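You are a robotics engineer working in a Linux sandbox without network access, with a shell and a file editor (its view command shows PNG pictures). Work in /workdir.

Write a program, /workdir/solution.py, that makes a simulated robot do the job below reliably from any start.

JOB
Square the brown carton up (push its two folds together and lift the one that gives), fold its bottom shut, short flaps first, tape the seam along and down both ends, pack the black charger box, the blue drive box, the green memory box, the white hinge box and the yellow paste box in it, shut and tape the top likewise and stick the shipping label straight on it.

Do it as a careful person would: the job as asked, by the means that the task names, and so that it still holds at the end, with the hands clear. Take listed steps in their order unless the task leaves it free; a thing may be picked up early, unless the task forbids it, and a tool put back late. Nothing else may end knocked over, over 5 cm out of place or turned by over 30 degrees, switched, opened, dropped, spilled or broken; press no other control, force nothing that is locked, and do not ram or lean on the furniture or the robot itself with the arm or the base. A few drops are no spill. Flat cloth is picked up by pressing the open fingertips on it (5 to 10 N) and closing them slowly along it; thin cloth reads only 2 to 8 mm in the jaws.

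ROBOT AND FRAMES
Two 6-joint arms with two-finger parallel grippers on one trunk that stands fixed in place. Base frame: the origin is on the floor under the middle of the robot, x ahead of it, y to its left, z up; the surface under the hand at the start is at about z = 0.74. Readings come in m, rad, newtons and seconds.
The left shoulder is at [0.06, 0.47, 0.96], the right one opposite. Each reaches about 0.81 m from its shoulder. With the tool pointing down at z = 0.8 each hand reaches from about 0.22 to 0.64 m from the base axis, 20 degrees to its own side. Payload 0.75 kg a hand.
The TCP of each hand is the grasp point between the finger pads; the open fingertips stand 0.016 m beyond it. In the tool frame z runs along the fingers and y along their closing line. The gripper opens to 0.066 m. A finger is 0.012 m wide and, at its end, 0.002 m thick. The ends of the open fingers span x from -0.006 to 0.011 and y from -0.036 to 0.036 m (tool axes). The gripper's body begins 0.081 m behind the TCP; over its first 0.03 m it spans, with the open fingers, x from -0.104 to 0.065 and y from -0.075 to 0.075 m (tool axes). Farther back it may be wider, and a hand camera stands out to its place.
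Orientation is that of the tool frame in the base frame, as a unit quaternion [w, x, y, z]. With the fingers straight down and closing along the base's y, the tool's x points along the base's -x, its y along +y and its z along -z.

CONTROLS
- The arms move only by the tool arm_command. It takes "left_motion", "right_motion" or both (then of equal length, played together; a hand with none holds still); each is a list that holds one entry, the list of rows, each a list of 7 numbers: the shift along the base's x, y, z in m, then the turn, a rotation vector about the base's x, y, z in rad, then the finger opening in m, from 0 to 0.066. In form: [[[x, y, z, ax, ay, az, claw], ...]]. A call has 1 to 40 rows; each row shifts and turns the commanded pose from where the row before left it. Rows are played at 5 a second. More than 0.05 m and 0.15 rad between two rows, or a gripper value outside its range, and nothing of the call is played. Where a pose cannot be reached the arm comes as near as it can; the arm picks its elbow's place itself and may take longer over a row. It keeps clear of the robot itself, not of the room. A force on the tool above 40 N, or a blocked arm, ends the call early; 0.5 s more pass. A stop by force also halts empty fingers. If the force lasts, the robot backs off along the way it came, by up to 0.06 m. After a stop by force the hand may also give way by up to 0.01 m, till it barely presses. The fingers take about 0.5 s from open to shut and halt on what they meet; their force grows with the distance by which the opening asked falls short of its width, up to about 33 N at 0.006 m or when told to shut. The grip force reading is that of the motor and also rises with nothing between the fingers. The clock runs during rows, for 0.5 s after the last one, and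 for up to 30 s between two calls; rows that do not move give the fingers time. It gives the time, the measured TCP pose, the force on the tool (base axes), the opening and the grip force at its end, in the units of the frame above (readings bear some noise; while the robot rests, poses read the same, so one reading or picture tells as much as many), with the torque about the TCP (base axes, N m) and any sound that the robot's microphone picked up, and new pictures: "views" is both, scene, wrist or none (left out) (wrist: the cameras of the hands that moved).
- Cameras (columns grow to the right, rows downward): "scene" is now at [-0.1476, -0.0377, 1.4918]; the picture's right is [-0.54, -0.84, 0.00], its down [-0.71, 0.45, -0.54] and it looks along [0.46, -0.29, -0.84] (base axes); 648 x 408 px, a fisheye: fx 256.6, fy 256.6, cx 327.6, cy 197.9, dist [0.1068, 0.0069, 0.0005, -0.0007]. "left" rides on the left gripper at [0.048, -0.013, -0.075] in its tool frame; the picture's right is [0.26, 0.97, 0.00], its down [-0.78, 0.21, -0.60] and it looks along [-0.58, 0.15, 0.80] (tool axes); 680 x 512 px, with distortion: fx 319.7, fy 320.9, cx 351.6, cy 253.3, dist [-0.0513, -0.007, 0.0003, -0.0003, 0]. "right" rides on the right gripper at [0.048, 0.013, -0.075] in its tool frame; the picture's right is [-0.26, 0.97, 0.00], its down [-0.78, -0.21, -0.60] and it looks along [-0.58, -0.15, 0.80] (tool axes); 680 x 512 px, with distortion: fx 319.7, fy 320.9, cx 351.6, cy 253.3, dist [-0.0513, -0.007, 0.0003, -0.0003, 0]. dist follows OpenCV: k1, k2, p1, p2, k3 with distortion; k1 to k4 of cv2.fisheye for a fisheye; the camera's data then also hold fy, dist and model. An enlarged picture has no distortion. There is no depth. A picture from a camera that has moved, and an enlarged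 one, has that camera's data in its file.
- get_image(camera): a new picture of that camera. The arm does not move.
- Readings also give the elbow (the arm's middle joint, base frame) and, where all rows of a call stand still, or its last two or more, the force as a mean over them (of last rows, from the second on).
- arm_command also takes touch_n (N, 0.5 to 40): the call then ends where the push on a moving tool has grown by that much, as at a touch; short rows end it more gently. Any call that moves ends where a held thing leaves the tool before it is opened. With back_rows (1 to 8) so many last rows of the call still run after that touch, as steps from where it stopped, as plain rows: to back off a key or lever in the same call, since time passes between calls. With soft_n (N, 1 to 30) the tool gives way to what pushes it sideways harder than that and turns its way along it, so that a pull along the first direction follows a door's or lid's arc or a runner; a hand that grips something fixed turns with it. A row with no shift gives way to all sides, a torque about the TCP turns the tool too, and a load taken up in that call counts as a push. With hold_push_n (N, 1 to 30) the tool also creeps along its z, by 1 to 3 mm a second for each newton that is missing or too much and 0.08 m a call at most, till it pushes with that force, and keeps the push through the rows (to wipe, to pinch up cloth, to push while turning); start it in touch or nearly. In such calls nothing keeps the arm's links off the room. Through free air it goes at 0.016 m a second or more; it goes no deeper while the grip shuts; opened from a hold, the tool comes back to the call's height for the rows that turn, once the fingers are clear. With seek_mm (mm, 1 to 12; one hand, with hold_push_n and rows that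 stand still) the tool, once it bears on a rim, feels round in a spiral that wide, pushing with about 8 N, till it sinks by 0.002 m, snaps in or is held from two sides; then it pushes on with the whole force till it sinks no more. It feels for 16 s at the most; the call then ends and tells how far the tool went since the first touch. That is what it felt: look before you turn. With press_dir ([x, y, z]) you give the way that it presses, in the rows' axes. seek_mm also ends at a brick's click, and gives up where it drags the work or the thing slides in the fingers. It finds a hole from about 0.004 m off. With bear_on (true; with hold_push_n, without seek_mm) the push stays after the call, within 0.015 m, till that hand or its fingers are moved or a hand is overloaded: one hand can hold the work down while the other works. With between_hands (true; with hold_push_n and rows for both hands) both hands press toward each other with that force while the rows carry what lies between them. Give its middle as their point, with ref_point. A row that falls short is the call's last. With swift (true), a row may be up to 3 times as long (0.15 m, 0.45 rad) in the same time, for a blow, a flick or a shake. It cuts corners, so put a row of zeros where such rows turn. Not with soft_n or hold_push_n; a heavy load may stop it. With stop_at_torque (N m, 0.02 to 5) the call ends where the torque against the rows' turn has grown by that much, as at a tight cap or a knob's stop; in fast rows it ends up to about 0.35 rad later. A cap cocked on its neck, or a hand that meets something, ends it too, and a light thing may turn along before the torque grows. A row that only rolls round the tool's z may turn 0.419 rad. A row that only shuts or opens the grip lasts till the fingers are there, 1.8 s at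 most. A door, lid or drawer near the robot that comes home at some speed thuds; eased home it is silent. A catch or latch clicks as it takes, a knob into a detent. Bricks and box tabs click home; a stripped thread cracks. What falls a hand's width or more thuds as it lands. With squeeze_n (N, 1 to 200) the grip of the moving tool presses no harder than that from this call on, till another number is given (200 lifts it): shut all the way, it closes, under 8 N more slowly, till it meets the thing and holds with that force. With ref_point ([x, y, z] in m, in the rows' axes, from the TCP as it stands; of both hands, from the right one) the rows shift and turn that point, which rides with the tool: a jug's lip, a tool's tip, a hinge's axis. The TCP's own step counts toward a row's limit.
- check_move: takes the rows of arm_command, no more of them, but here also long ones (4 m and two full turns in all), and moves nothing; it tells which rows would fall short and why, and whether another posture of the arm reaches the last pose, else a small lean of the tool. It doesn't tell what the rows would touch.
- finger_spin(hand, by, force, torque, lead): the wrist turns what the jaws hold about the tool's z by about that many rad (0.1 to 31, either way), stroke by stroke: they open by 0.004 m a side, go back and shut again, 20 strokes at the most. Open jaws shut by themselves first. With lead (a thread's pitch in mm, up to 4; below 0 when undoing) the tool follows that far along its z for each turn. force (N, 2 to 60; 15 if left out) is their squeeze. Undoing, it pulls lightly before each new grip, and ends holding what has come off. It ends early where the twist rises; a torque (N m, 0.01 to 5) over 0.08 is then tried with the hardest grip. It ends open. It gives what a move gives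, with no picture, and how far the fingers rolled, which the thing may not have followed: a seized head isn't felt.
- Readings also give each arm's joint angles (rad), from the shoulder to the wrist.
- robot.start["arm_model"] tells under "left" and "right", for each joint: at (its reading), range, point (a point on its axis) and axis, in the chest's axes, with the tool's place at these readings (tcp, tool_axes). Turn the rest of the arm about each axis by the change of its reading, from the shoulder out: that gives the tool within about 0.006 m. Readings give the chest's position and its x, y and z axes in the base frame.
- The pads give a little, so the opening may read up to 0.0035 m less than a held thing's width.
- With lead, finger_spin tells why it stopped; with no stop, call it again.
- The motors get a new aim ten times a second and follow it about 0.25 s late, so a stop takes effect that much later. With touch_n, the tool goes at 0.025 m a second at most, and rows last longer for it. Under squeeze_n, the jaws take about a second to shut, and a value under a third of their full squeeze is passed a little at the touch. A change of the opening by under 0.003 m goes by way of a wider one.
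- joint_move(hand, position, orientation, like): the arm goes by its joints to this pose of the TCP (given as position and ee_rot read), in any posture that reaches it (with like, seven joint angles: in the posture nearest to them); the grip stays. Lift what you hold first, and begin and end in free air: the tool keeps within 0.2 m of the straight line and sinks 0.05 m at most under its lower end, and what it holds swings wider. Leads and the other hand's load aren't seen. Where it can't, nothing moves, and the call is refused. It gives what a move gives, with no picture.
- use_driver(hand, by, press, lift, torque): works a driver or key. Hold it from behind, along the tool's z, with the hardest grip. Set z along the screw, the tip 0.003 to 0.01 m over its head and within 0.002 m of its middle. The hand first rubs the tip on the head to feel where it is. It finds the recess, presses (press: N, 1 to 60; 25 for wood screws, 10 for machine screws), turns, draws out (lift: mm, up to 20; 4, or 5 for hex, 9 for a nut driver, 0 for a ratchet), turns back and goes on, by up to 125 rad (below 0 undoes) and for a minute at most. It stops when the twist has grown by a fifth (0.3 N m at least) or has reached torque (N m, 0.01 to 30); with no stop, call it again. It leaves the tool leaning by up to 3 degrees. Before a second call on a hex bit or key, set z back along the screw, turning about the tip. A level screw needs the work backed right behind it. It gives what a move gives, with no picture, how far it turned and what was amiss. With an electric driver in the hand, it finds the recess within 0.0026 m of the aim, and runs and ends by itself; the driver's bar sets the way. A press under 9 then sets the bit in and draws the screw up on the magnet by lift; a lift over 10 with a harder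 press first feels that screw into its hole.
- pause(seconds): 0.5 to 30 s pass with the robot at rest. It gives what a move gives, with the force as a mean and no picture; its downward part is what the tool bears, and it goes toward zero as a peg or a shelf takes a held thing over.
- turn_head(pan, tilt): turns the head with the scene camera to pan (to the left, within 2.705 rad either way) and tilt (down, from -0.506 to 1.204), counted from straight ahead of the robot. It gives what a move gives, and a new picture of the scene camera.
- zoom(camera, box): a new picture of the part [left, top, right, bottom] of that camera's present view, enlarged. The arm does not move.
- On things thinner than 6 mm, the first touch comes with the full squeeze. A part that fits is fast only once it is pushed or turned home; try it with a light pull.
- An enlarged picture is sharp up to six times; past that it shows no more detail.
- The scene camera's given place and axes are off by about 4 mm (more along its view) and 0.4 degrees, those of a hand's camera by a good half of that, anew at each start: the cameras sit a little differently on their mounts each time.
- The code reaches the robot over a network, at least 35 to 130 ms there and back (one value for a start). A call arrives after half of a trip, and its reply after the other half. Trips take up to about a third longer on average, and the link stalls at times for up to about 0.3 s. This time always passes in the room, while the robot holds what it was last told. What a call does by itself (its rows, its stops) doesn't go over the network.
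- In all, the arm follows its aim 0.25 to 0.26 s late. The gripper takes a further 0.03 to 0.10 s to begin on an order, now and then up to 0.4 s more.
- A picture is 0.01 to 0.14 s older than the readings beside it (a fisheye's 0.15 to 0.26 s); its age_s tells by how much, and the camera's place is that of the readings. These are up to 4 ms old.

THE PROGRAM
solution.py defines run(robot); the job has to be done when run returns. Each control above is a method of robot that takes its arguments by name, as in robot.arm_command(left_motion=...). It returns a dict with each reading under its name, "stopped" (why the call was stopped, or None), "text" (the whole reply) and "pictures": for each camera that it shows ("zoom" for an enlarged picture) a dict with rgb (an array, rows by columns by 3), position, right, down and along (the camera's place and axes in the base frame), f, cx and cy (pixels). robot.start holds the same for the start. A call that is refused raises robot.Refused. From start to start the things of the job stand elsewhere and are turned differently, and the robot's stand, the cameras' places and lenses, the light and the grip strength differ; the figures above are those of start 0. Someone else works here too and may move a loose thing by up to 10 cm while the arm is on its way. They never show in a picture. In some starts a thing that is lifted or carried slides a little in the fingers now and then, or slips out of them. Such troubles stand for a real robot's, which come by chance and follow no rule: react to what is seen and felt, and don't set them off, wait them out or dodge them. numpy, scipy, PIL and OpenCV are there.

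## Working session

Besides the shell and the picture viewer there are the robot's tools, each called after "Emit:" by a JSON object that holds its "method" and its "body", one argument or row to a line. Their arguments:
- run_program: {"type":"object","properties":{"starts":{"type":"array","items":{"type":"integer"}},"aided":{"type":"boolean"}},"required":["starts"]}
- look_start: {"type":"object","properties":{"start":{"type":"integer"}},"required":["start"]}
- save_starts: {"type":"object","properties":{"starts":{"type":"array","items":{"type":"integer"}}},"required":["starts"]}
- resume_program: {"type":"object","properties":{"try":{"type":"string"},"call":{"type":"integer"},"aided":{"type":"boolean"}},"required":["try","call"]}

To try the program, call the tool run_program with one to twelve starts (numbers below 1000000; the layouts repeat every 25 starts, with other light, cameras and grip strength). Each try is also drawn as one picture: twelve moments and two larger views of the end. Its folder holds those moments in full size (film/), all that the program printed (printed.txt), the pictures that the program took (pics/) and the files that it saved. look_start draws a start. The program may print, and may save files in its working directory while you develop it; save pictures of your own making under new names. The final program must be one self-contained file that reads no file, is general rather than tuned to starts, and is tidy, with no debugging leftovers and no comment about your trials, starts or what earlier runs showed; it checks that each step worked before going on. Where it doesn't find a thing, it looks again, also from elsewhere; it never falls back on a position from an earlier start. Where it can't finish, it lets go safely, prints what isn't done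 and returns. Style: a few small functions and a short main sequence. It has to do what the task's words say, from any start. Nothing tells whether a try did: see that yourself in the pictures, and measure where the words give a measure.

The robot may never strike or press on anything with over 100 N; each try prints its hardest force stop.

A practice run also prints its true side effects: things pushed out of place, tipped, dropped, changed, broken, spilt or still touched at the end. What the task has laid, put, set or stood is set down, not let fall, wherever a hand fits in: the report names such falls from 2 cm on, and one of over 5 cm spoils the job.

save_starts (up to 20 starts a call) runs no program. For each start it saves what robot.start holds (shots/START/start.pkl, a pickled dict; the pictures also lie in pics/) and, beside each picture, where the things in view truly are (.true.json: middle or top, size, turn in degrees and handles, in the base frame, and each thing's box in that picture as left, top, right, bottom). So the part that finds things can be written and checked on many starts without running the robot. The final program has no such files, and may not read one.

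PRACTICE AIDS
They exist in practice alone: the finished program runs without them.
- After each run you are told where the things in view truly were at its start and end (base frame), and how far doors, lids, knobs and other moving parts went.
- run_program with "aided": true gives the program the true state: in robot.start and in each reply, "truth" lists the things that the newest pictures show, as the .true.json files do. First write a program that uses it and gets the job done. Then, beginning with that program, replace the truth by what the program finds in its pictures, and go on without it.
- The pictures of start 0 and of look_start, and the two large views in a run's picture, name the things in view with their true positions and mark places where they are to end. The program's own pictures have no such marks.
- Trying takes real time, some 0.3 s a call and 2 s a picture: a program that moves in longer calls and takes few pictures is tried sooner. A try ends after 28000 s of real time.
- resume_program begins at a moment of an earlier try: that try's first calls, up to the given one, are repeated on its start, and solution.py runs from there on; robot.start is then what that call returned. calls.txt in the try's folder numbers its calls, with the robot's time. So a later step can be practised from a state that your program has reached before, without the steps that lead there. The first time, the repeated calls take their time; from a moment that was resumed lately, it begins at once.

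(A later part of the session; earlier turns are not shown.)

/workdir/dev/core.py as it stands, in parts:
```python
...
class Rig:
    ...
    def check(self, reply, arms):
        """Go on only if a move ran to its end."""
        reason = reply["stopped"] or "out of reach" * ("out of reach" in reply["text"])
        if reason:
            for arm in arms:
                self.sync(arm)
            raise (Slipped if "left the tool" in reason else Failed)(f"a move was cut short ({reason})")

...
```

```bash
cd /workdir; cat src/60_carton*
```

```text
# ---------------------------------------------------------------- squaring, tumbling and folding the carton

def slanted(tilt, toward, closing):
    """Tool axes that point down, and by so many degrees toward a level direction."""
    return aim(np.sin(tilt * DEG) * toward - np.cos(tilt * DEG) * Z, closing)


def at_left_fold(flat, tilt, swing, roll, along, out=0.0, up=0.0012):
    axes = turn(swing * DEG * Z) @ slanted(tilt, -Y, roll * Y)
    return flat @ fingertips([along, LENGTH / 2 + out, up], axes, roll * 0.002)


def at_right_fold(flat, tilt, swing, roll, along, angle=2, out=0.0, up=0.0):
    """The pose with one finger on the right fold, the wall under it raised to an angle."""
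    wall, normal = turn(-angle * DEG * X) @ -Y, turn(-angle * DEG * X) @ Z
    inset = np.interp(angle, [30, 90], [0, 1]) * (CARD * normal + np.interp(angle, [90, 135], [0.004, 0.009]) * wall)
    point = [along, -LENGTH / 2, 0.0027 + up] + (BREADTH + out) * wall - inset
    return flat @ fingertips(point, turn(swing * DEG * Z) @ slanted(tilt, Y, roll * Y), -roll * 0.015)


def spots_near(frame, spread, counts):
    """Level frames within a spread of shifts along x and y and of turns, the nearest first."""
    steps = lattice(np.negative(spread), spread, counts)
    return [shifted(frame, [x, y, 0]) @ level(0, 0, 0, angle) for x, y, angle in
            steps[np.argsort(np.linalg.norm(steps * [1, 1, 0.2], axis=1), kind="stable")]]


def reach(arm, points):
    return np.linalg.norm((points - arm.shoulder)[..., :2], axis=-1)


def plan_drag(rig, arm, frames, points, opening):
    """Two fingertips bear on one of some points of a thing and take it through frames; the hand leans as far as its reach needs."""
    def run(extra, swing, point):
        way, turns = place(frames, point), bearing(frames[:, :3, 0])
        towards = [heading(bearing(way.mean(0) - arm.shoulder) + swing * DEG + angle - turns.mean()) for angle in turns]
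        poses = [fingertips(at, slanted(np.interp(reach(arm, at), [0.55, 0.66, 0.77], [0, 28, 58]) + extra, toward, np.cross(Z, toward)))
                 for at, toward in zip(way, towards)]
        push = 3.2 * unit(way[-1] - way[0]) - 8 * Z
        return ([shifted(poses[0], 0.05 * Z), poses[0]] + [Aim(target, None, push) for target in poses]
                + [Aim(poses[-1], None, 0 * Z), shifted(poses[-1], 0.05 * Z)])

    search = functools.partial(rig.plan, arm, run, opening, touch=("table", "carton") * (rig.world["carton"].lean == FLAT), point=points)
    plan = search(extra=(5, -2, 15, 28), swing=(0, 18, -18, 36, -36, 60, -60, 90, -90))
    if -0.3 < plan.score < 0.12:
        return search(extra=plan.choice["extra"] + np.array([0, -3, 3, -6]), swing=plan.choice["swing"] + np.array([0, 6, -6, 12, -12]))
    return plan


def between(begin, end, count):
    return nudged(begin, np.linspace(np.zeros(6), gap(begin, end), count))


def plan_flat_slide(rig, flat):
    """Both hands bear on the flat carton and take it along to a new frame."""
    carton = rig.world["carton"]
    frames = between(carton.frame, flat, 5)
    yield rig.sweep(place(frames[3:] @ inverse(carton.frame) @ carton.body, carton.skin))
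    for arm, across in zip(rig.arms, (0.06, -0.23)):
        yield plan_drag(rig, arm, frames, [[along, across, 0.011] for along in (0, -0.02)], 0.03)


def plan_squaring(rig, flat, slide, alongs):
    """Both hands bear on the folds, so far along each; the standing tube is slid to the right to have room to lean."""
    slid = flat @ pose(-slide * Y)

    def left_run(**grasp):
        return [at_left_fold(flat, **grasp, out=out, up=up) for out, up in ((0.02, 0.09), (0.01, 0.012), (0, 0.002), (-slide, 0.002))]

    def right_run(**grasp):
        return ([at_right_fold(flat, **grasp, out=0.007, up=up) for up in (0.09, 0)]
                + [at_right_fold(frame, **grasp, angle=angle) for frame, angle in ((flat, 2), (flat, 45), (flat, 80), (slid, 80), (slid, 135))])

    yield rig.sweep([place(tube.body, tube.skin) for tube in (Carton(slid), Carton(slid, lean=-47))])
    common = dict(touch=("table", "carton"), roll=(1, -1), swing=(0, 12, -12, 24, -24))
    yield rig.plan(rig.left, left_run, 0.004, tilt=(36, 42, 30), along=alongs[:1], **common)
    yield rig.plan(rig.right, right_run, 0.03, tilt=(22, 17), along=alongs[1:], **common)


def choose_squaring(rig, dragging):
    """Where the flat carton is to lie, how far the tube slides, and where along the folds the hands bear."""
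    flat, slides = rig.world["carton"].frame, (0, 0.04, 0.08)
    alongs = [(0, 0), (0, -0.018), (-0.018, 0), (0, 0.018), (-0.018, -0.035), (-0.035, -0.018), (-0.035, 0), (0, 0.035), (0, -0.035)]
    hands = [[0, 0.18, 0.08], [0, 0.23, 0.04], [0, -0.31, 0.03], [0, -0.39, 0.08]]
    roomier = [spot for spot in spots_near(flat, (0.06, 0.08, 48 * DEG), (5, 7, 9))[1:] * dragging
               if abs(bearing(spot[:3, 0])) < 25 * DEG and rig.room(place(spot, hands), ("table", "carton", *BOXES)).min() > 0.02]
    options = itertools.chain(itertools.product([flat], slides, alongs), itertools.product(roomier, slides, alongs[:2]))

    def plans_for(option):
        yield from plan_squaring(rig, *option)
        yield from plan_tumble(rig, Carton(option[0] @ pose(-option[1] * Y)))
        if option[0] is not flat:
            yield from plan_flat_slide(rig, option[0])

    return make_room(rig, list(options), plans_for)


def feel_surface(rig, poses):
    """Touch what lies under each hand at these poses; tell how much higher than reckoned it is."""
    rig.move({arm: [shifted(low, 0.009 * Z)] for arm, low in poses.items()}, speed=0.12, rest=0, gently=True)
    free = poses
    for depth in (0.001, 0.004, 0.007):
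        if free:
            rig.move({arm: [shifted(low, -depth * Z)] for arm, low in free.items()}, speed=0.011, rest=2)
        free = {arm: low for arm, low in free.items() if arm.pose[2, 3] < arm.goal[2, 3] + 0.0025}
    return [arm.pose[2, 3] - low[2, 3] for arm, low in poses.items()]


def drag(rig, plans):
    """Play runs in which the fingertips come down on a thing and take it along."""
    lifts = feel_surface(rig, {plan.arm: plan.run[1].pose for plan in plans})
    rig.play([displaced(plan, pose((lift - 0.001) * Z)) for plan, lift in zip(plans, lifts)], np.s_[2:], speed=0.07, spin=0.3)


def raise_fold(rig, flat, slide, left, right):
    """Push the two folds together, lift the right one till the walls stand, and slide the tube to the right."""
    lifts = feel_surface(rig, {rig.left: at_left_fold(flat, **left, out=0.01, up=0),
                               rig.right: at_right_fold(flat, **right, out=0.007, up=-0.009)})

    def stage(angle, slid=0.0, bearing_down=12, shove=0):
        frame, wall = flat @ pose(-slid * Y), turn(-angle * DEG * X) @ -Y
        push = -np.interp(angle, [15, 40], [16, bearing_down]) * wall + 4 * min(angle / 52, 1) * np.cross(wall, X)
        push[0] = push[1] * (left["along"] - right["along"]) / (LENGTH - BREADTH * wall[1])
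        counter = -push * [1, 1, 0] * np.interp(angle, [50, 80], [1, 0.3]) - shove * Y
        return (Aim(at_left_fold(shifted(frame, lifts[0] * Z), **left), None, flat[:3, :3] @ counter),
                Aim(at_right_fold(shifted(frame, lifts[1] * Z), **right, angle=angle), None, flat[:3, :3] @ push))

    rig.move({arm: [shifted(arm.goal, (aim.pose - arm.goal)[2, 3] * Z), aim.pose, aim] for arm, aim in zip(rig.arms, stage(2))},
             speed=0.03, rest=2)
    sliding = [stage(80, 0, 3, 3), stage(80, 0.005, 3, 6), stage(80, slide, 3, 6), stage(80, slide, 3, 4), stage(80, slide)]
    rig.move(dict(zip(rig.arms, zip(*[stage(angle) for angle in range(5, 81, 5)], *sliding * (slide > 0)))), speed=0.06, rest=2)
    rig.move({rig.left: [Aim(at_left_fold(flat, **left, out=out - slide, up=up), None, 0 * Z)
                         for out, up in ((0.005, 0.004), (0.03, 0.12), (0.16, 0.22))]})


def set_creases(rig, flat, grasp, seconds):
    """Fold the tube well past square and hold it there, so that it springs back to square."""
    def stage(angle, force, out=0.0):
        push = force * (np.interp(angle, [90, 125], [0.35, 0]) * Y - Z)
        return Aim(at_right_fold(flat, **grasp, angle=angle, out=out), None, flat[:3, :3] @ push)

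    rig.move({rig.right: [stage(angle, 11) for angle in range(85, 136, 5)]}, speed=0.1)
    rig.call("pause", seconds=seconds)
    rig.move({rig.right: [stage(angle, 4) for angle in range(130, 89, -5)] + [stage(84, 0), stage(78, 0, 0.035)]}, speed=0.12)


def square_up(rig, carton):
    locate(rig, "carton")
    flat, slide, alongs = choose_squaring(rig, True)
    if flat is not carton.frame:
        drag(rig, approach(rig, "carton", list(plan_flat_slide(rig, flat))[1:], close=False))
        carton.frame = flat
        locate(rig, "carton")
        flat, slide, alongs = choose_squaring(rig, False)
    plans = approach(rig, "carton", list(plan_squaring(rig, flat, slide, alongs))[1:], close=False)
    try:
        raise_fold(rig, carton.frame, slide, *(plan.choice for plan in plans))
        carton.frame, carton.lean = carton.frame @ pose(-slide * Y), 0
        set_creases(rig, carton.frame, plans[1].choice, 16)
    except Failed:
        back_off(rig)
    park(rig, *rig.arms)
    find_lean(rig, carton)
    if carton.lean:
        raise Failed("the carton does not stand square")


def plan_clasp(rig, carton, spot, quarters):
    """Both hands' runs that clasp the carton by its end walls and bring it to a spot, with a quarter turn or none.

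    The left hand's open fingers turn it; the right hand's shut fingers are its pivot."""
    begin, end = carton.middle, Carton(spot, carton.tumbles + quarters).middle
    above = [shifted(frame, quarters * (TABLE + 0.215 - frame[2, 3]) * Z) for frame in (begin, end)]
    # On the table it goes sideways first, away from the tape gun.
    ease = 1 if quarters else np.array([2, 0.6, 1, 1, 1, 2])
    # Each stage: where the carton's middle is, how far it has turned, the squeeze, and how far off the fingers are.
    stages = ([(shifted(begin, 0.04 * Z), 0, 0, 0.045), (begin, 0, 0, 0.02), (begin, 0, 1, 0), (begin, 0, 7, 0)]
              + [(nudged(above[0], gap(*above) * share ** ease), share, 7, 0) for share in np.linspace(0, 1, 7)]
              + [(shifted(end, quarters * 0.02 * Z), 1, 7, 0), (end, 1, 7, 0), (end, 1, 0, 0), (end, 1, 0, 0.025),
                 (shifted(end, 0.04 * Z), 1, 0, 0.04)])
    grasp = (0.02 * Z, 0 * Z, 0.02 * Z, -0.015 * X)[carton.tumbles]
    spins = [turn((share if quarters else 1) * np.pi / 2 * Y) for _, share, _, _ in stages]

    def clasp(side, axes):
        return [Aim(frame @ fingertips(spin @ grasp + side * (BODY[1] + off) * Y, axes(spin, share)), None, -side * force * frame[:3, 1])
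                for (frame, share, force, off), spin in zip(stages, spins)]

    def pivot(lean, round_):
        return clasp(-1, lambda spin, share: turn(round_ * DEG * Y) @ slanted(90 - lean, Y, -X))

    def turner(first, last):
        return clasp(1, lambda spin, share: spin @ aim(heading((first + (last - first) * share - 90) * DEG), Z))

    skin = place(inverse(carton.middle) @ carton.body, carton.skin)
    yield rig.sweep([place(frame @ pose(0 * Z, spin if quarters else np.eye(3)), skin) for (frame, *_), spin in zip(stages[5:-3], spins[5:])])
    plan = None
    for arm, run, opening, choices in ((rig.right, pivot, 0.0, dict(lean=(35, 43, 25), round_=(-45, -20, -70, 0))),
                                       (rig.left, turner, 0.06, dict(first=(25, 12, 38, 0, -15), last=(30, 42, 18, 5)))):
        with rig.supposing({"carton": None}):
            plan = rig.plan(arm, run, opening, beside=plan, **choices)
        yield plan


def plan_tumble(rig, carton):
    return itertools.islice(plan_clasp(rig, carton, carton.frame, 1), 1, None)


def move_carton(rig, carton, tumbles, spots, plans_there):
    """Take the carton, with a quarter turn if it lacks one, to the first of some spots at which the next work can be done."""
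    quarters = tumbles - carton.tumbles
    park(rig, *rig.arms)
    locate(rig, "carton")

    def plans_for(spot):
        yield from plan_clasp(rig, carton, spot, quarters)
        yield from plans_there(rig, Carton(spot, tumbles))

    spot = make_room(rig, [spot for spot in spots if inside_zone(rig, place(spot, block(0, BODY))).min() > -0.02], plans_for)
    plans = approach(rig, "carton", list(plan_clasp(rig, carton, spot, quarters))[1:], close=False)
    try:
        for part, speed in ((np.s_[1:2], 0.15), (np.s_[2:4], 0.04), (np.s_[4:-4], 0.06 + 0.08 * quarters),
                            (np.s_[-4:-2], 0.04), (np.s_[-2:], 0.1)):
            rig.play(plans, part, speed=speed)
    except Failed:
        back_off(rig)
    park(rig, *rig.arms)
    if not find_carton(rig, Carton(spot, tumbles), carton):
        raise Failed("the carton did not come along")


def on_flap(hinge, outward, angle, reach, off=0.0):
    """A point on the outer face of a flap that is folded by an angle, and that face's normal."""
    along = Z * np.cos(angle * DEG) - outward * np.sin(angle * DEG)
    normal = outward * np.cos(angle * DEG) + Z * np.sin(angle * DEG)
    return hinge + reach * along + (CARD + off) * normal, normal


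def plan_pair(rig, carton, run, opening, **choices):
    """Plans for both hands on the carton's flaps, the right one first."""
    plan = parked(rig.left)
    for arm in rig.arms[::-1]:
        with rig.supposing({"carton": carton}):
            plan = rig.plan(arm, lambda **choice: run(arm, **choice), opening, touch=("carton",), beside=plan, **choices)
        yield plan


def plan_short_flaps(rig, carton):
    """The open jaws straddle the end walls, and fold the short flaps so far in that they spring back to level."""
    lid = carton.lid

    def run(arm, tilt, lean, roll):
        outward = arm.side * Y
        axes = slanted(tilt, -outward, roll * outward) @ turn(lean * DEG * Y)

        def at(fold, force, off=0.0):
            point, normal = on_flap(outward * LENGTH / 2 - CARD * Z, outward, fold, 0.05, off + 0.002 * (fold < 60))
            return Aim(lid @ fingertips(point, axes, -roll * OPEN / 2), None, -force * lid[:3, :3] @ normal)

        return ([shifted(at(0, 0, 0.04).pose, 0.03 * Z), at(0, 0, 0.012)]
                + [at(fold, np.interp(fold, [0, 30, 150], [0, 2, 6.5])) for fold in np.linspace(0, 149, 11)]
                + [at(fold, force) for fold, force in ((125, 3), (105, 1), (85, 0))] + [at(85, 0).pose @ pose(-0.15 * Z)])

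    return plan_pair(rig, carton.but(flaps=-0.09), run, OPEN, tilt=(24, 28), lean=(0, 12, -12), roll=(1, -1))


def fold_short_flaps(rig, carton):
    locate(rig, "carton")
    plans = approach(rig, "carton", list(plan_short_flaps(rig, carton)), close=False)
    rig.play(plans, np.s_[1:2])
    rig.play(plans, np.s_[2:-4], speed=0.05)
    rig.call("pause", seconds=20)
    snap(rig, "short", block(carton.lid[:3, 3], [0.14, 0.16, 0.1]))
    rig.play(plans, np.s_[-4:], speed=0.08)
    park(rig, *rig.arms)
    carton.short_flaps_in = True
    locate(rig, "carton")
    if min(find_folds(rig, carton, (1, 3))) < 60:
        raise Failed("a short flap still stands")


def plan_long_flaps(rig, carton):
    """Both long flaps are folded down at once, the left hand on the far one."""
    lid = carton.lid

    def run(arm, tilt, swing):
        outward = arm.side * X
        toward = heading(swing * DEG - (np.pi / 2 + 0.35 if arm is rig.left else 0))
        axes = slanted(tilt, toward, np.cross(Z, toward))

        def at(fold, force, off=0.0):
            point, normal = on_flap(outward * BREADTH / 2 + 0.075 * Y, outward, fold, 0.068, off + 0.003)
            return Aim(lid @ fingertips(point, axes), None, -force * lid[:3, :3] @ normal)

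        return ([shifted(at(0, 0, 0.025).pose, 0.04 * Z), at(0, 0, 0.012)]
                + [at(fold, fold / 13) for fold in range(0, 91, 15)] + [at(70, 2), at(50, 0), at(45, 0, 0.01).pose @ pose(-0.07 * Z)])

    return plan_pair(rig, carton.but(flaps=0.0), run, 0.0, tilt=(42, 35, 52, 62), swing=(0, 20, 40))


def fold_long_flaps(rig, carton):
    """They spring back half way."""
    plans = approach(rig, "carton", list(plan_long_flaps(rig, carton)), close=False)
    rig.play(plans, np.s_[1:2])
    rig.play(plans, np.s_[2:-3], speed=0.05)
    rig.call("pause", seconds=8)
    snap(rig, "long", block(carton.lid[:3, 3], [0.14, 0.16, 0.1]))
    rig.play(plans, np.s_[-3:], speed=0.08)
    carton.flaps = AJAR
    park(rig, *rig.arms)
    locate(rig, "carton")
    if min(find_folds(rig, carton, (0, 2))) < 35:
        carton.flaps = FLAP
        raise Failed("a long flap still stands")
```

```bash
cd /workdir; for r in 070 071; do for d in runs/${r}_start*; do grep -E "STEP|TROUBLE" $d/log.txt | awk -v s=${d#runs/} '/STEP/{st=$3} /TROUBLE/{ $2=""; print s, "step", st, substr($0,1,110)}'; done; done | sed -E 's/a move was cut short//; s/_start/ /' | cut -c1-130
```

```text
070 10 step 11 [323]  the yellow paste box is no longer where it was
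070 10 step 11 [339]  the yellow paste box is no longer where it was
070 12 step 4 [141]   (stopped in row 2 (right hand): the force on the tool passed its limit at 46 N (th
070 14 step 0 [49]   (stopped in row 9 (right hand): the force on the tool passed its limit at 44 N (the
070 14 step 0 [66]   (stopped in row 2 (right hand): the force on the tool passed its limit at 41 N (the
070 14 step 0 [81]   (stopped in row 8 (right hand): the force on the tool passed its limit at 44 N (the
070 18 step 4 [140]   (stopped in row 25 (right hand): the force on the tool passed its limit at 46 N (t
070 19 step 4 [132]   (out of reach)
070 2 step 15 [367]   (stopped in row 25 (right hand): the force on the tool passed its limit at 50 N (t
070 20 step 0 [50]   (stopped in row 8 (right hand): the force on the tool passed its limit at 46 N (the
070 20 step 0 [66]   (stopped in row 9 (right hand): the force on the tool passed its limit at 41 N (the
070 20 step 0 [82]   (stopped in row 8 (right hand): the force on the tool passed its limit at 44 N (the
070 21 step 0 [50]   (stopped in row 8 (right hand): the force on the tool passed its limit at 46 N (the
070 21 step 0 [67]   (stopped in row 2 (right hand): the force on the tool passed its limit at 40 N (the
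070 21 step 4 [146]   (stopped in row 7 (right hand): the arm was blocked (hand on something outside); t
070 24 step 5 [175]   (out of reach)
070 24 step 7 [254]  the blue drive box cannot be got hold of
070 24 step 7 [300]  the blue drive box cannot be got hold of
070 24 step 7 [346]  the blue drive box cannot be got hold of
070 24 step 9 [443]  the black charger box cannot be got hold of
070 24 step 9 [489]  the black charger box cannot be got hold of
070 24 step 9 [535]  the black charger box cannot be got hold of
070 24 step 9 [581]  the black charger box cannot be got hold of
070 3 step 14 [298]   (out of reach)
070 3 step 14 [305]   (out of reach)
070 5 step 0 [72]   (stopped in row 9 (right hand): the held thing left the tool; the commanded pose is
070 5 step 0 [80]  the right arm cannot get at its work
070 5 step 0 [89]  the carton is no longer where it was
070 6 step 3 [89]   (out of reach)
070 6 step 6 [187]   (out of reach)
071 32 step 7 [226]  the blue drive box is no longer where it was
071 33 step 0 [62]  the carton does not stand square
071 33 step 9 [381]  the green memory box cannot be got hold of
071 33 step 9 [453]  the green memory box cannot be got hold of
071 33 step 9 [525]  the green memory box cannot be got hold of
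071 33 step 17 [705]  the carton is no longer where it was
071 33 step 18 [780]  the left arm cannot get at its work
071 33 step 18 [783]  the left arm cannot get at its work
071 33 step 18 [786]  the left arm cannot get at its work
071 33 step 18 [789]  the left arm cannot get at its work
071 36 step 0 [62]  the carton does not stand square
071 36 step 0 [91]  the carton does not stand square
071 36 step 4 [246]   (out of reach)
071 36 step 4 [260]   (out of reach)
071 36 step 9 [437]  the green memory box is not to be seen
071 36 step 9 [461]  the green memory box is not to be seen
071 36 step 9 [481]  the green memory box is not to be seen
071 36 step 9 [501]  the green memory box is not to be seen
071 37 step 7 [257]   (stopped in row 5 (right hand): the held thing left the tool; the commanded pose i
071 44 step 0 [62]  the carton does not stand square
071 44 step 13 [402]  the yellow paste box is not between the fingers
071 44 step 13 [412]  the yellow paste box is not between the fingers
071 44 step 13 [423]  the yellow paste box is not between the fingers
071 44 step 13 [434]  the yellow paste box is not between the fingers
071 46 step 4 [179]   (out of reach)
071 46 step 4 [241]   (out of reach)
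071 46 step 9 [391]  the green memory box is no longer where it was
071 46 step 9 [397]  the green memory box cannot be got hold of
071 46 step 9 [399]  the green memory box cannot be got hold of
071 46 step 9 [401]  the green memory box cannot be got hold of
071 47 step 0 [62]  the carton does not stand square
071 47 step 12 [338]  the white hinge box cannot be got hold of
071 47 step 12 [340]  the white hinge box cannot be got hold of
071 47 step 12 [342]  the white hinge box cannot be got hold of
071 47 step 12 [344]  the white hinge box cannot be got hold of
071 48 step 9 [276]   (stopped in row 18 (left hand): the force on the tool passed its limit at 44 N (th
071 48 step 9 [284]   (stopped in row 18 (left hand): the force on the tool passed its limit at 40 N (th
071 48 step 9 [292]   (stopped in row 17 (left hand): the force on the tool passed its limit at 40 N (th
071 48 step 9 [300]   (stopped in row 21 (left hand): the force on the tool passed its limit at 40 N (th
071 49 step 0 [70]  the arms have no room to work
```

```bash
cd /workdir; cat src/75_label*; sed -n 1,60p src/30_calibrate*; cat dev/ed.py
```

```text
# ---------------------------------------------------------------- the label

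PINCH = 0.014


def label_grasp(tilt, roll):
    """The tool's pose in the label's frame, whose x runs from the free end."""
    return fingertips([PINCH - LABEL[0], 0, 0], slanted(90 - tilt, X, roll * Z))


def plan_peel(rig, label):
    def run(tilt, roll):
        grasp = label_grasp(tilt, roll)
        return [label @ shifted(grasp, shift) for shift in ([-0.04, 0, 0.035], [-0.022, 0, 0.002], 0 * Z, [-0.01, 0, 0.02], [0, 0, 0.06], [-0.01, 0, 0.14])]

    return rig.plan(rig.left, run, 0.022, touch=("label feeder",), tilt=(25, 32), roll=(1, -1))


def label_place(carton):
    """The label's frame on the near half of the top, as the board shows it."""
    return carton.lid @ level(-0.032, 0, CARD, -np.pi / 2)


def plan_lay(rig, carton, grasp):
    """The label's far end touches first; the hand then sinks on an arc about it, and at last slips out from under it."""
    free = 2 * LABEL[0] - PINCH

    def run():
        arc = [[free - np.sqrt(free ** 2 - min(up, 0.05) ** 2), 0, up] for up in (0.09, 0.05, 0.035, 0.02, 0.01, 0.0035)]
        away = [[0, 0, 0.008], [-0.03, 0, 0.008], [-0.06, 0, 0.07]]
        return [label_place(carton) @ shifted(grasp, shift) for shift in arc + away]

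    return plan_over(rig, rig.left, carton, run, 0.01)


def plan_rub(rig, carton, opening, stops, **options):
    """The right hand's two fingertips go along the label: stops of (along, up, push)."""
    def run(tilt, end):
        axes = level(0, 0, 0, end)[:3, :3] @ slanted(tilt, X, Y)
        return [Aim(label_place(carton) @ fingertips([along, 0, up], axes), None, -push * Z) for along, up, push in stops]

    return plan_over(rig, rig.right, carton, run, opening, tilt=(0, -15, 15, -30, 30), end=(0, np.pi), **options)


def find_label(rig, carton):
    """A sighting of the label about where it belongs on the carton."""
    locate(rig, "carton")
    look = Look([(Solid(pose(), LABEL), "white")], 0.01)
    seen = look.fit([rig.survey(carton.corners)], label_place(carton), [0.012, 0.012, 0, 0, 0, 0.1])
    note("label", seen.share, gap(label_place(carton), seen.frame))
    return seen


def peel_label(rig):
    """Pinch the label's free end and draw it up off the feeder; it then hangs from the fingers at a slant."""
    arm = rig.left
    locate(rig, "label feeder")
    (plan,) = approach(rig, "label feeder", [plan_peel(rig, rig.world["label feeder"].frame @ pose(LABEL_SEAT))], close=False)
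    rig.play([plan], np.s_[1:3], speed=0.04, rest=2)
    rig.grip(arm, 0)
    arm.hold = label_grasp(**plan.choice)
    hanging = inverse(arm.hold) @ turned(np.eye(4), 28 * DEG * Y, place(arm.hold, TIP * Z))
    rig.play([plan], np.s_[3:], speed=0.04)
    arm.carry(place(hanging, lattice(-LABEL, LABEL, (8, 6, 1))))


def hover_label(rig, carton):
    """Bring the label over its place, see that it is in the fingers, and give the plan to lay it."""
    arm = rig.left
    locate(rig, "carton")
    outline, arm.carried = arm.carried, arm.carried[:0]
    lay = plan_lay(rig, carton, arm.hold)
    arm.carried = outline
    (lay,) = approach(rig, "carton", [lay], close=False)
    arm.carry()
    points = place(arm.pose, outline)
    white = tinted(tones_of(rig.survey(points), points), *TINTS["white"])
    note("label in hand", np.nanmean(white))
    snap(rig, "label", block(carton.lid[:3, 3], [0.1, 0.12, 0.04]))
    snap(rig, "labelw", arm=arm)
    if np.nansum(white) < 0.12 * np.isfinite(white).sum():
        raise Failed("the label is not between the fingers")
    return lay


def lay_label(rig, carton, lay):
    """The right hand holds the label's far half down while the left one lets go."""
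    rig.play([lay], np.s_[1:6], speed=0.03)
    press = plan_rub(rig, carton, 0.04, [(0.035, 0.06, 0), (0.035, 0.002, 0), (0.035, 0, 5), (0.035, 0, 0), (0.035, 0.05, 0)])
    rig.enter(press)
    rig.play([press], np.s_[1:3], speed=0.05)
    rig.move({rig.left: [lay.run[6]._replace(opening=0.009)]}, speed=0.01, rest=3)
    rig.play([lay], np.s_[7:8], speed=0.02)
    rig.play([lay], np.s_[8:], speed=0.08)
    rig.play([press], np.s_[3:], speed=0.08)
    park(rig, *rig.arms)


def stick_label(rig, carton):
    if not len(rig.left.carried):
        if find_label(rig, carton).share > 0.45:
            return
        peel_label(rig)
    lay_label(rig, carton, hover_label(rig, carton))
    if not sure(find_label(rig, carton)):
        raise Failed("the label does not lie on the carton")


def rub_label(rig, carton):
    """Press the label on all over, and see that it lies straight."""
    stops = [stop for along in (0.045, 0.015, -0.015, -0.045) for stop in ((along, 0.012, 0), (along, 0, 6), (along, 0.012, 0))]
    for opening in (0.062, 0.02):
        plan = plan_rub(rig, carton, opening, [(0.045, 0.04, 0)] + stops + [(-0.045, 0.04, 0)])
        rig.play(approach(rig, "carton", [plan], close=False), np.s_[1:], speed=0.05)
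    park(rig, rig.right)
    seen = find_label(rig, carton)
    if not sure(seen) or abs(gap(label_place(carton), seen.frame)[5]) > 8 * DEG:
        raise Failed("the label does not lie straight")


# ---------------------------------------------------------------- calibration

PARKED = np.array([-0.1, -0.35, 1.75, 0.0, 1.55, -0.1])
LOOKOUTS = np.array([[0.94, -0.2, 1.97, -0.29, 0.85, 0.66], [0.89, -0.19, 2.4, -1.22, 0.74, 0.26],
                     [1.12, 0.06, 1.59, -0.66, 1.46, -0.99], [0.84, 0.7, 0.89, -0.47, 1.7, 0.22],
                     [0.9, 0.3, 1.4, 0.1, 1.0, 1.4], [0.53, -0.06, 2.3, 1.15, 0.55, -0.34],
                     [-0.25, -0.06, 2.25, 0.99, 1.17, -1.14], [-0.45, -0.54, 2.31, 0.84, 1.6, -0.82]])


def joint_path(arm, joints, steps=8):
    """Poses that lead the arm straight through its joint space to these angles."""
    return [arm.true_pose(q) for q in np.linspace(arm.plan, joints, steps + 1)[1:]]


def parked(arm):
    return Plan(1, arm, {}, [], PARKED[None], OPEN)


def park(rig, *arms):
    for arm in arms:
        if np.abs(arm.plan - PARKED).max() > 0.01:
            rig.travel(arm, PARKED, OPEN)


def find_tracks(views):
    """Marks seen in several pictures: rows of (mark, picture), their slopes, and the marks' rough places."""
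    sift, found = cv2.SIFT_create(nfeatures=900, contrastThreshold=0.02), []
    for view in views:
        grey = cv2.cvtColor(view.rgb, cv2.COLOR_RGB2GRAY)
        keys, codes = sift.detectAndCompute(grey, None)
        pixels = np.array([key.pt for key in keys]) - 0.25
        found.append((view.slopes(pixels), view.rays(pixels), np.sqrt(codes / codes.sum(1, keepdims=True))))
    first = np.cumsum([0] + [len(f[0]) for f in found])
    links = []
    for i, j in itertools.combinations(range(len(views)), 2):
        if not (views[i].arm or views[j].arm):
            continue
        distance = 2 - 2 * found[i][2] @ found[j][2].T
        nearest = np.partition(distance, 1, axis=1)
        a = np.flatnonzero(nearest[:, 0] < 0.55 * nearest[:, 1])
        b = distance[a].argmin(1)
        normal = unit(np.cross(found[i][1][a], views[j].eye - views[i].eye))
        likely = np.abs((normal * found[j][1][b]).sum(1)) < 0.2
        likely &= np.linalg.norm(found[i][0][a] - found[j][0][b], axis=1) > 0.01
        a, b = a[likely], b[likely]
        if len(a) >= 12:
            _, good = cv2.findEssentialMat(found[i][0][a], found[j][0][b], np.eye(3), cv2.RANSAC, 0.99, 0.003, 300)
            if good is not None and good.sum() >= 10:
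                links += list(np.c_[a + first[i], b + first[j]][good.ravel() > 0])
    graph = sparse.coo_matrix((np.ones(len(links)), np.transpose(links)), shape=(first[-1],) * 2)
    groups = sparse.csgraph.connected_components(graph, directed=False)[1]
    owner = np.repeat(np.arange(len(views)), np.diff(first))
    slopes, rays = (np.vstack([f[k] for f in found]) for k in (0, 1))
    eyes = np.array([view.eye for view in views])
    rows, marks = [], []
    for group in np.flatnonzero(np.bincount(groups) >= 3):
        keys = np.flatnonzero(groups == group)
        across = np.eye(3) - rays[keys, :, None] * rays[keys, None, :]
import os
os.chdir('/workdir')
def sub(f,a,b,n=1):
    f='/workdir/src/'+[x for x in os.listdir('/workdir/src') if x.startswith(f)][0] if f[0].isdigit() else f
    s=open(f).read(); assert s.count(a)>=1,(f,a[:60]); assert n==0 or s.count(a)==1,('many',f,a[:60]); open(f,'w').write(s.replace(a,b))
def cut(f,a,b,new):
    """replace from marker a up to (not including) marker b; b=None: to the end"""
    f='/workdir/src/'+[x for x in os.listdir('/workdir/src') if x.startswith(f)][0] if f[0].isdigit() else f
    s=open(f).read(); i=s.index(a); j=len(s) if b is None else s.index(b,i+1); open(f,'w').write(s[:i]+new+s[j:])
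```

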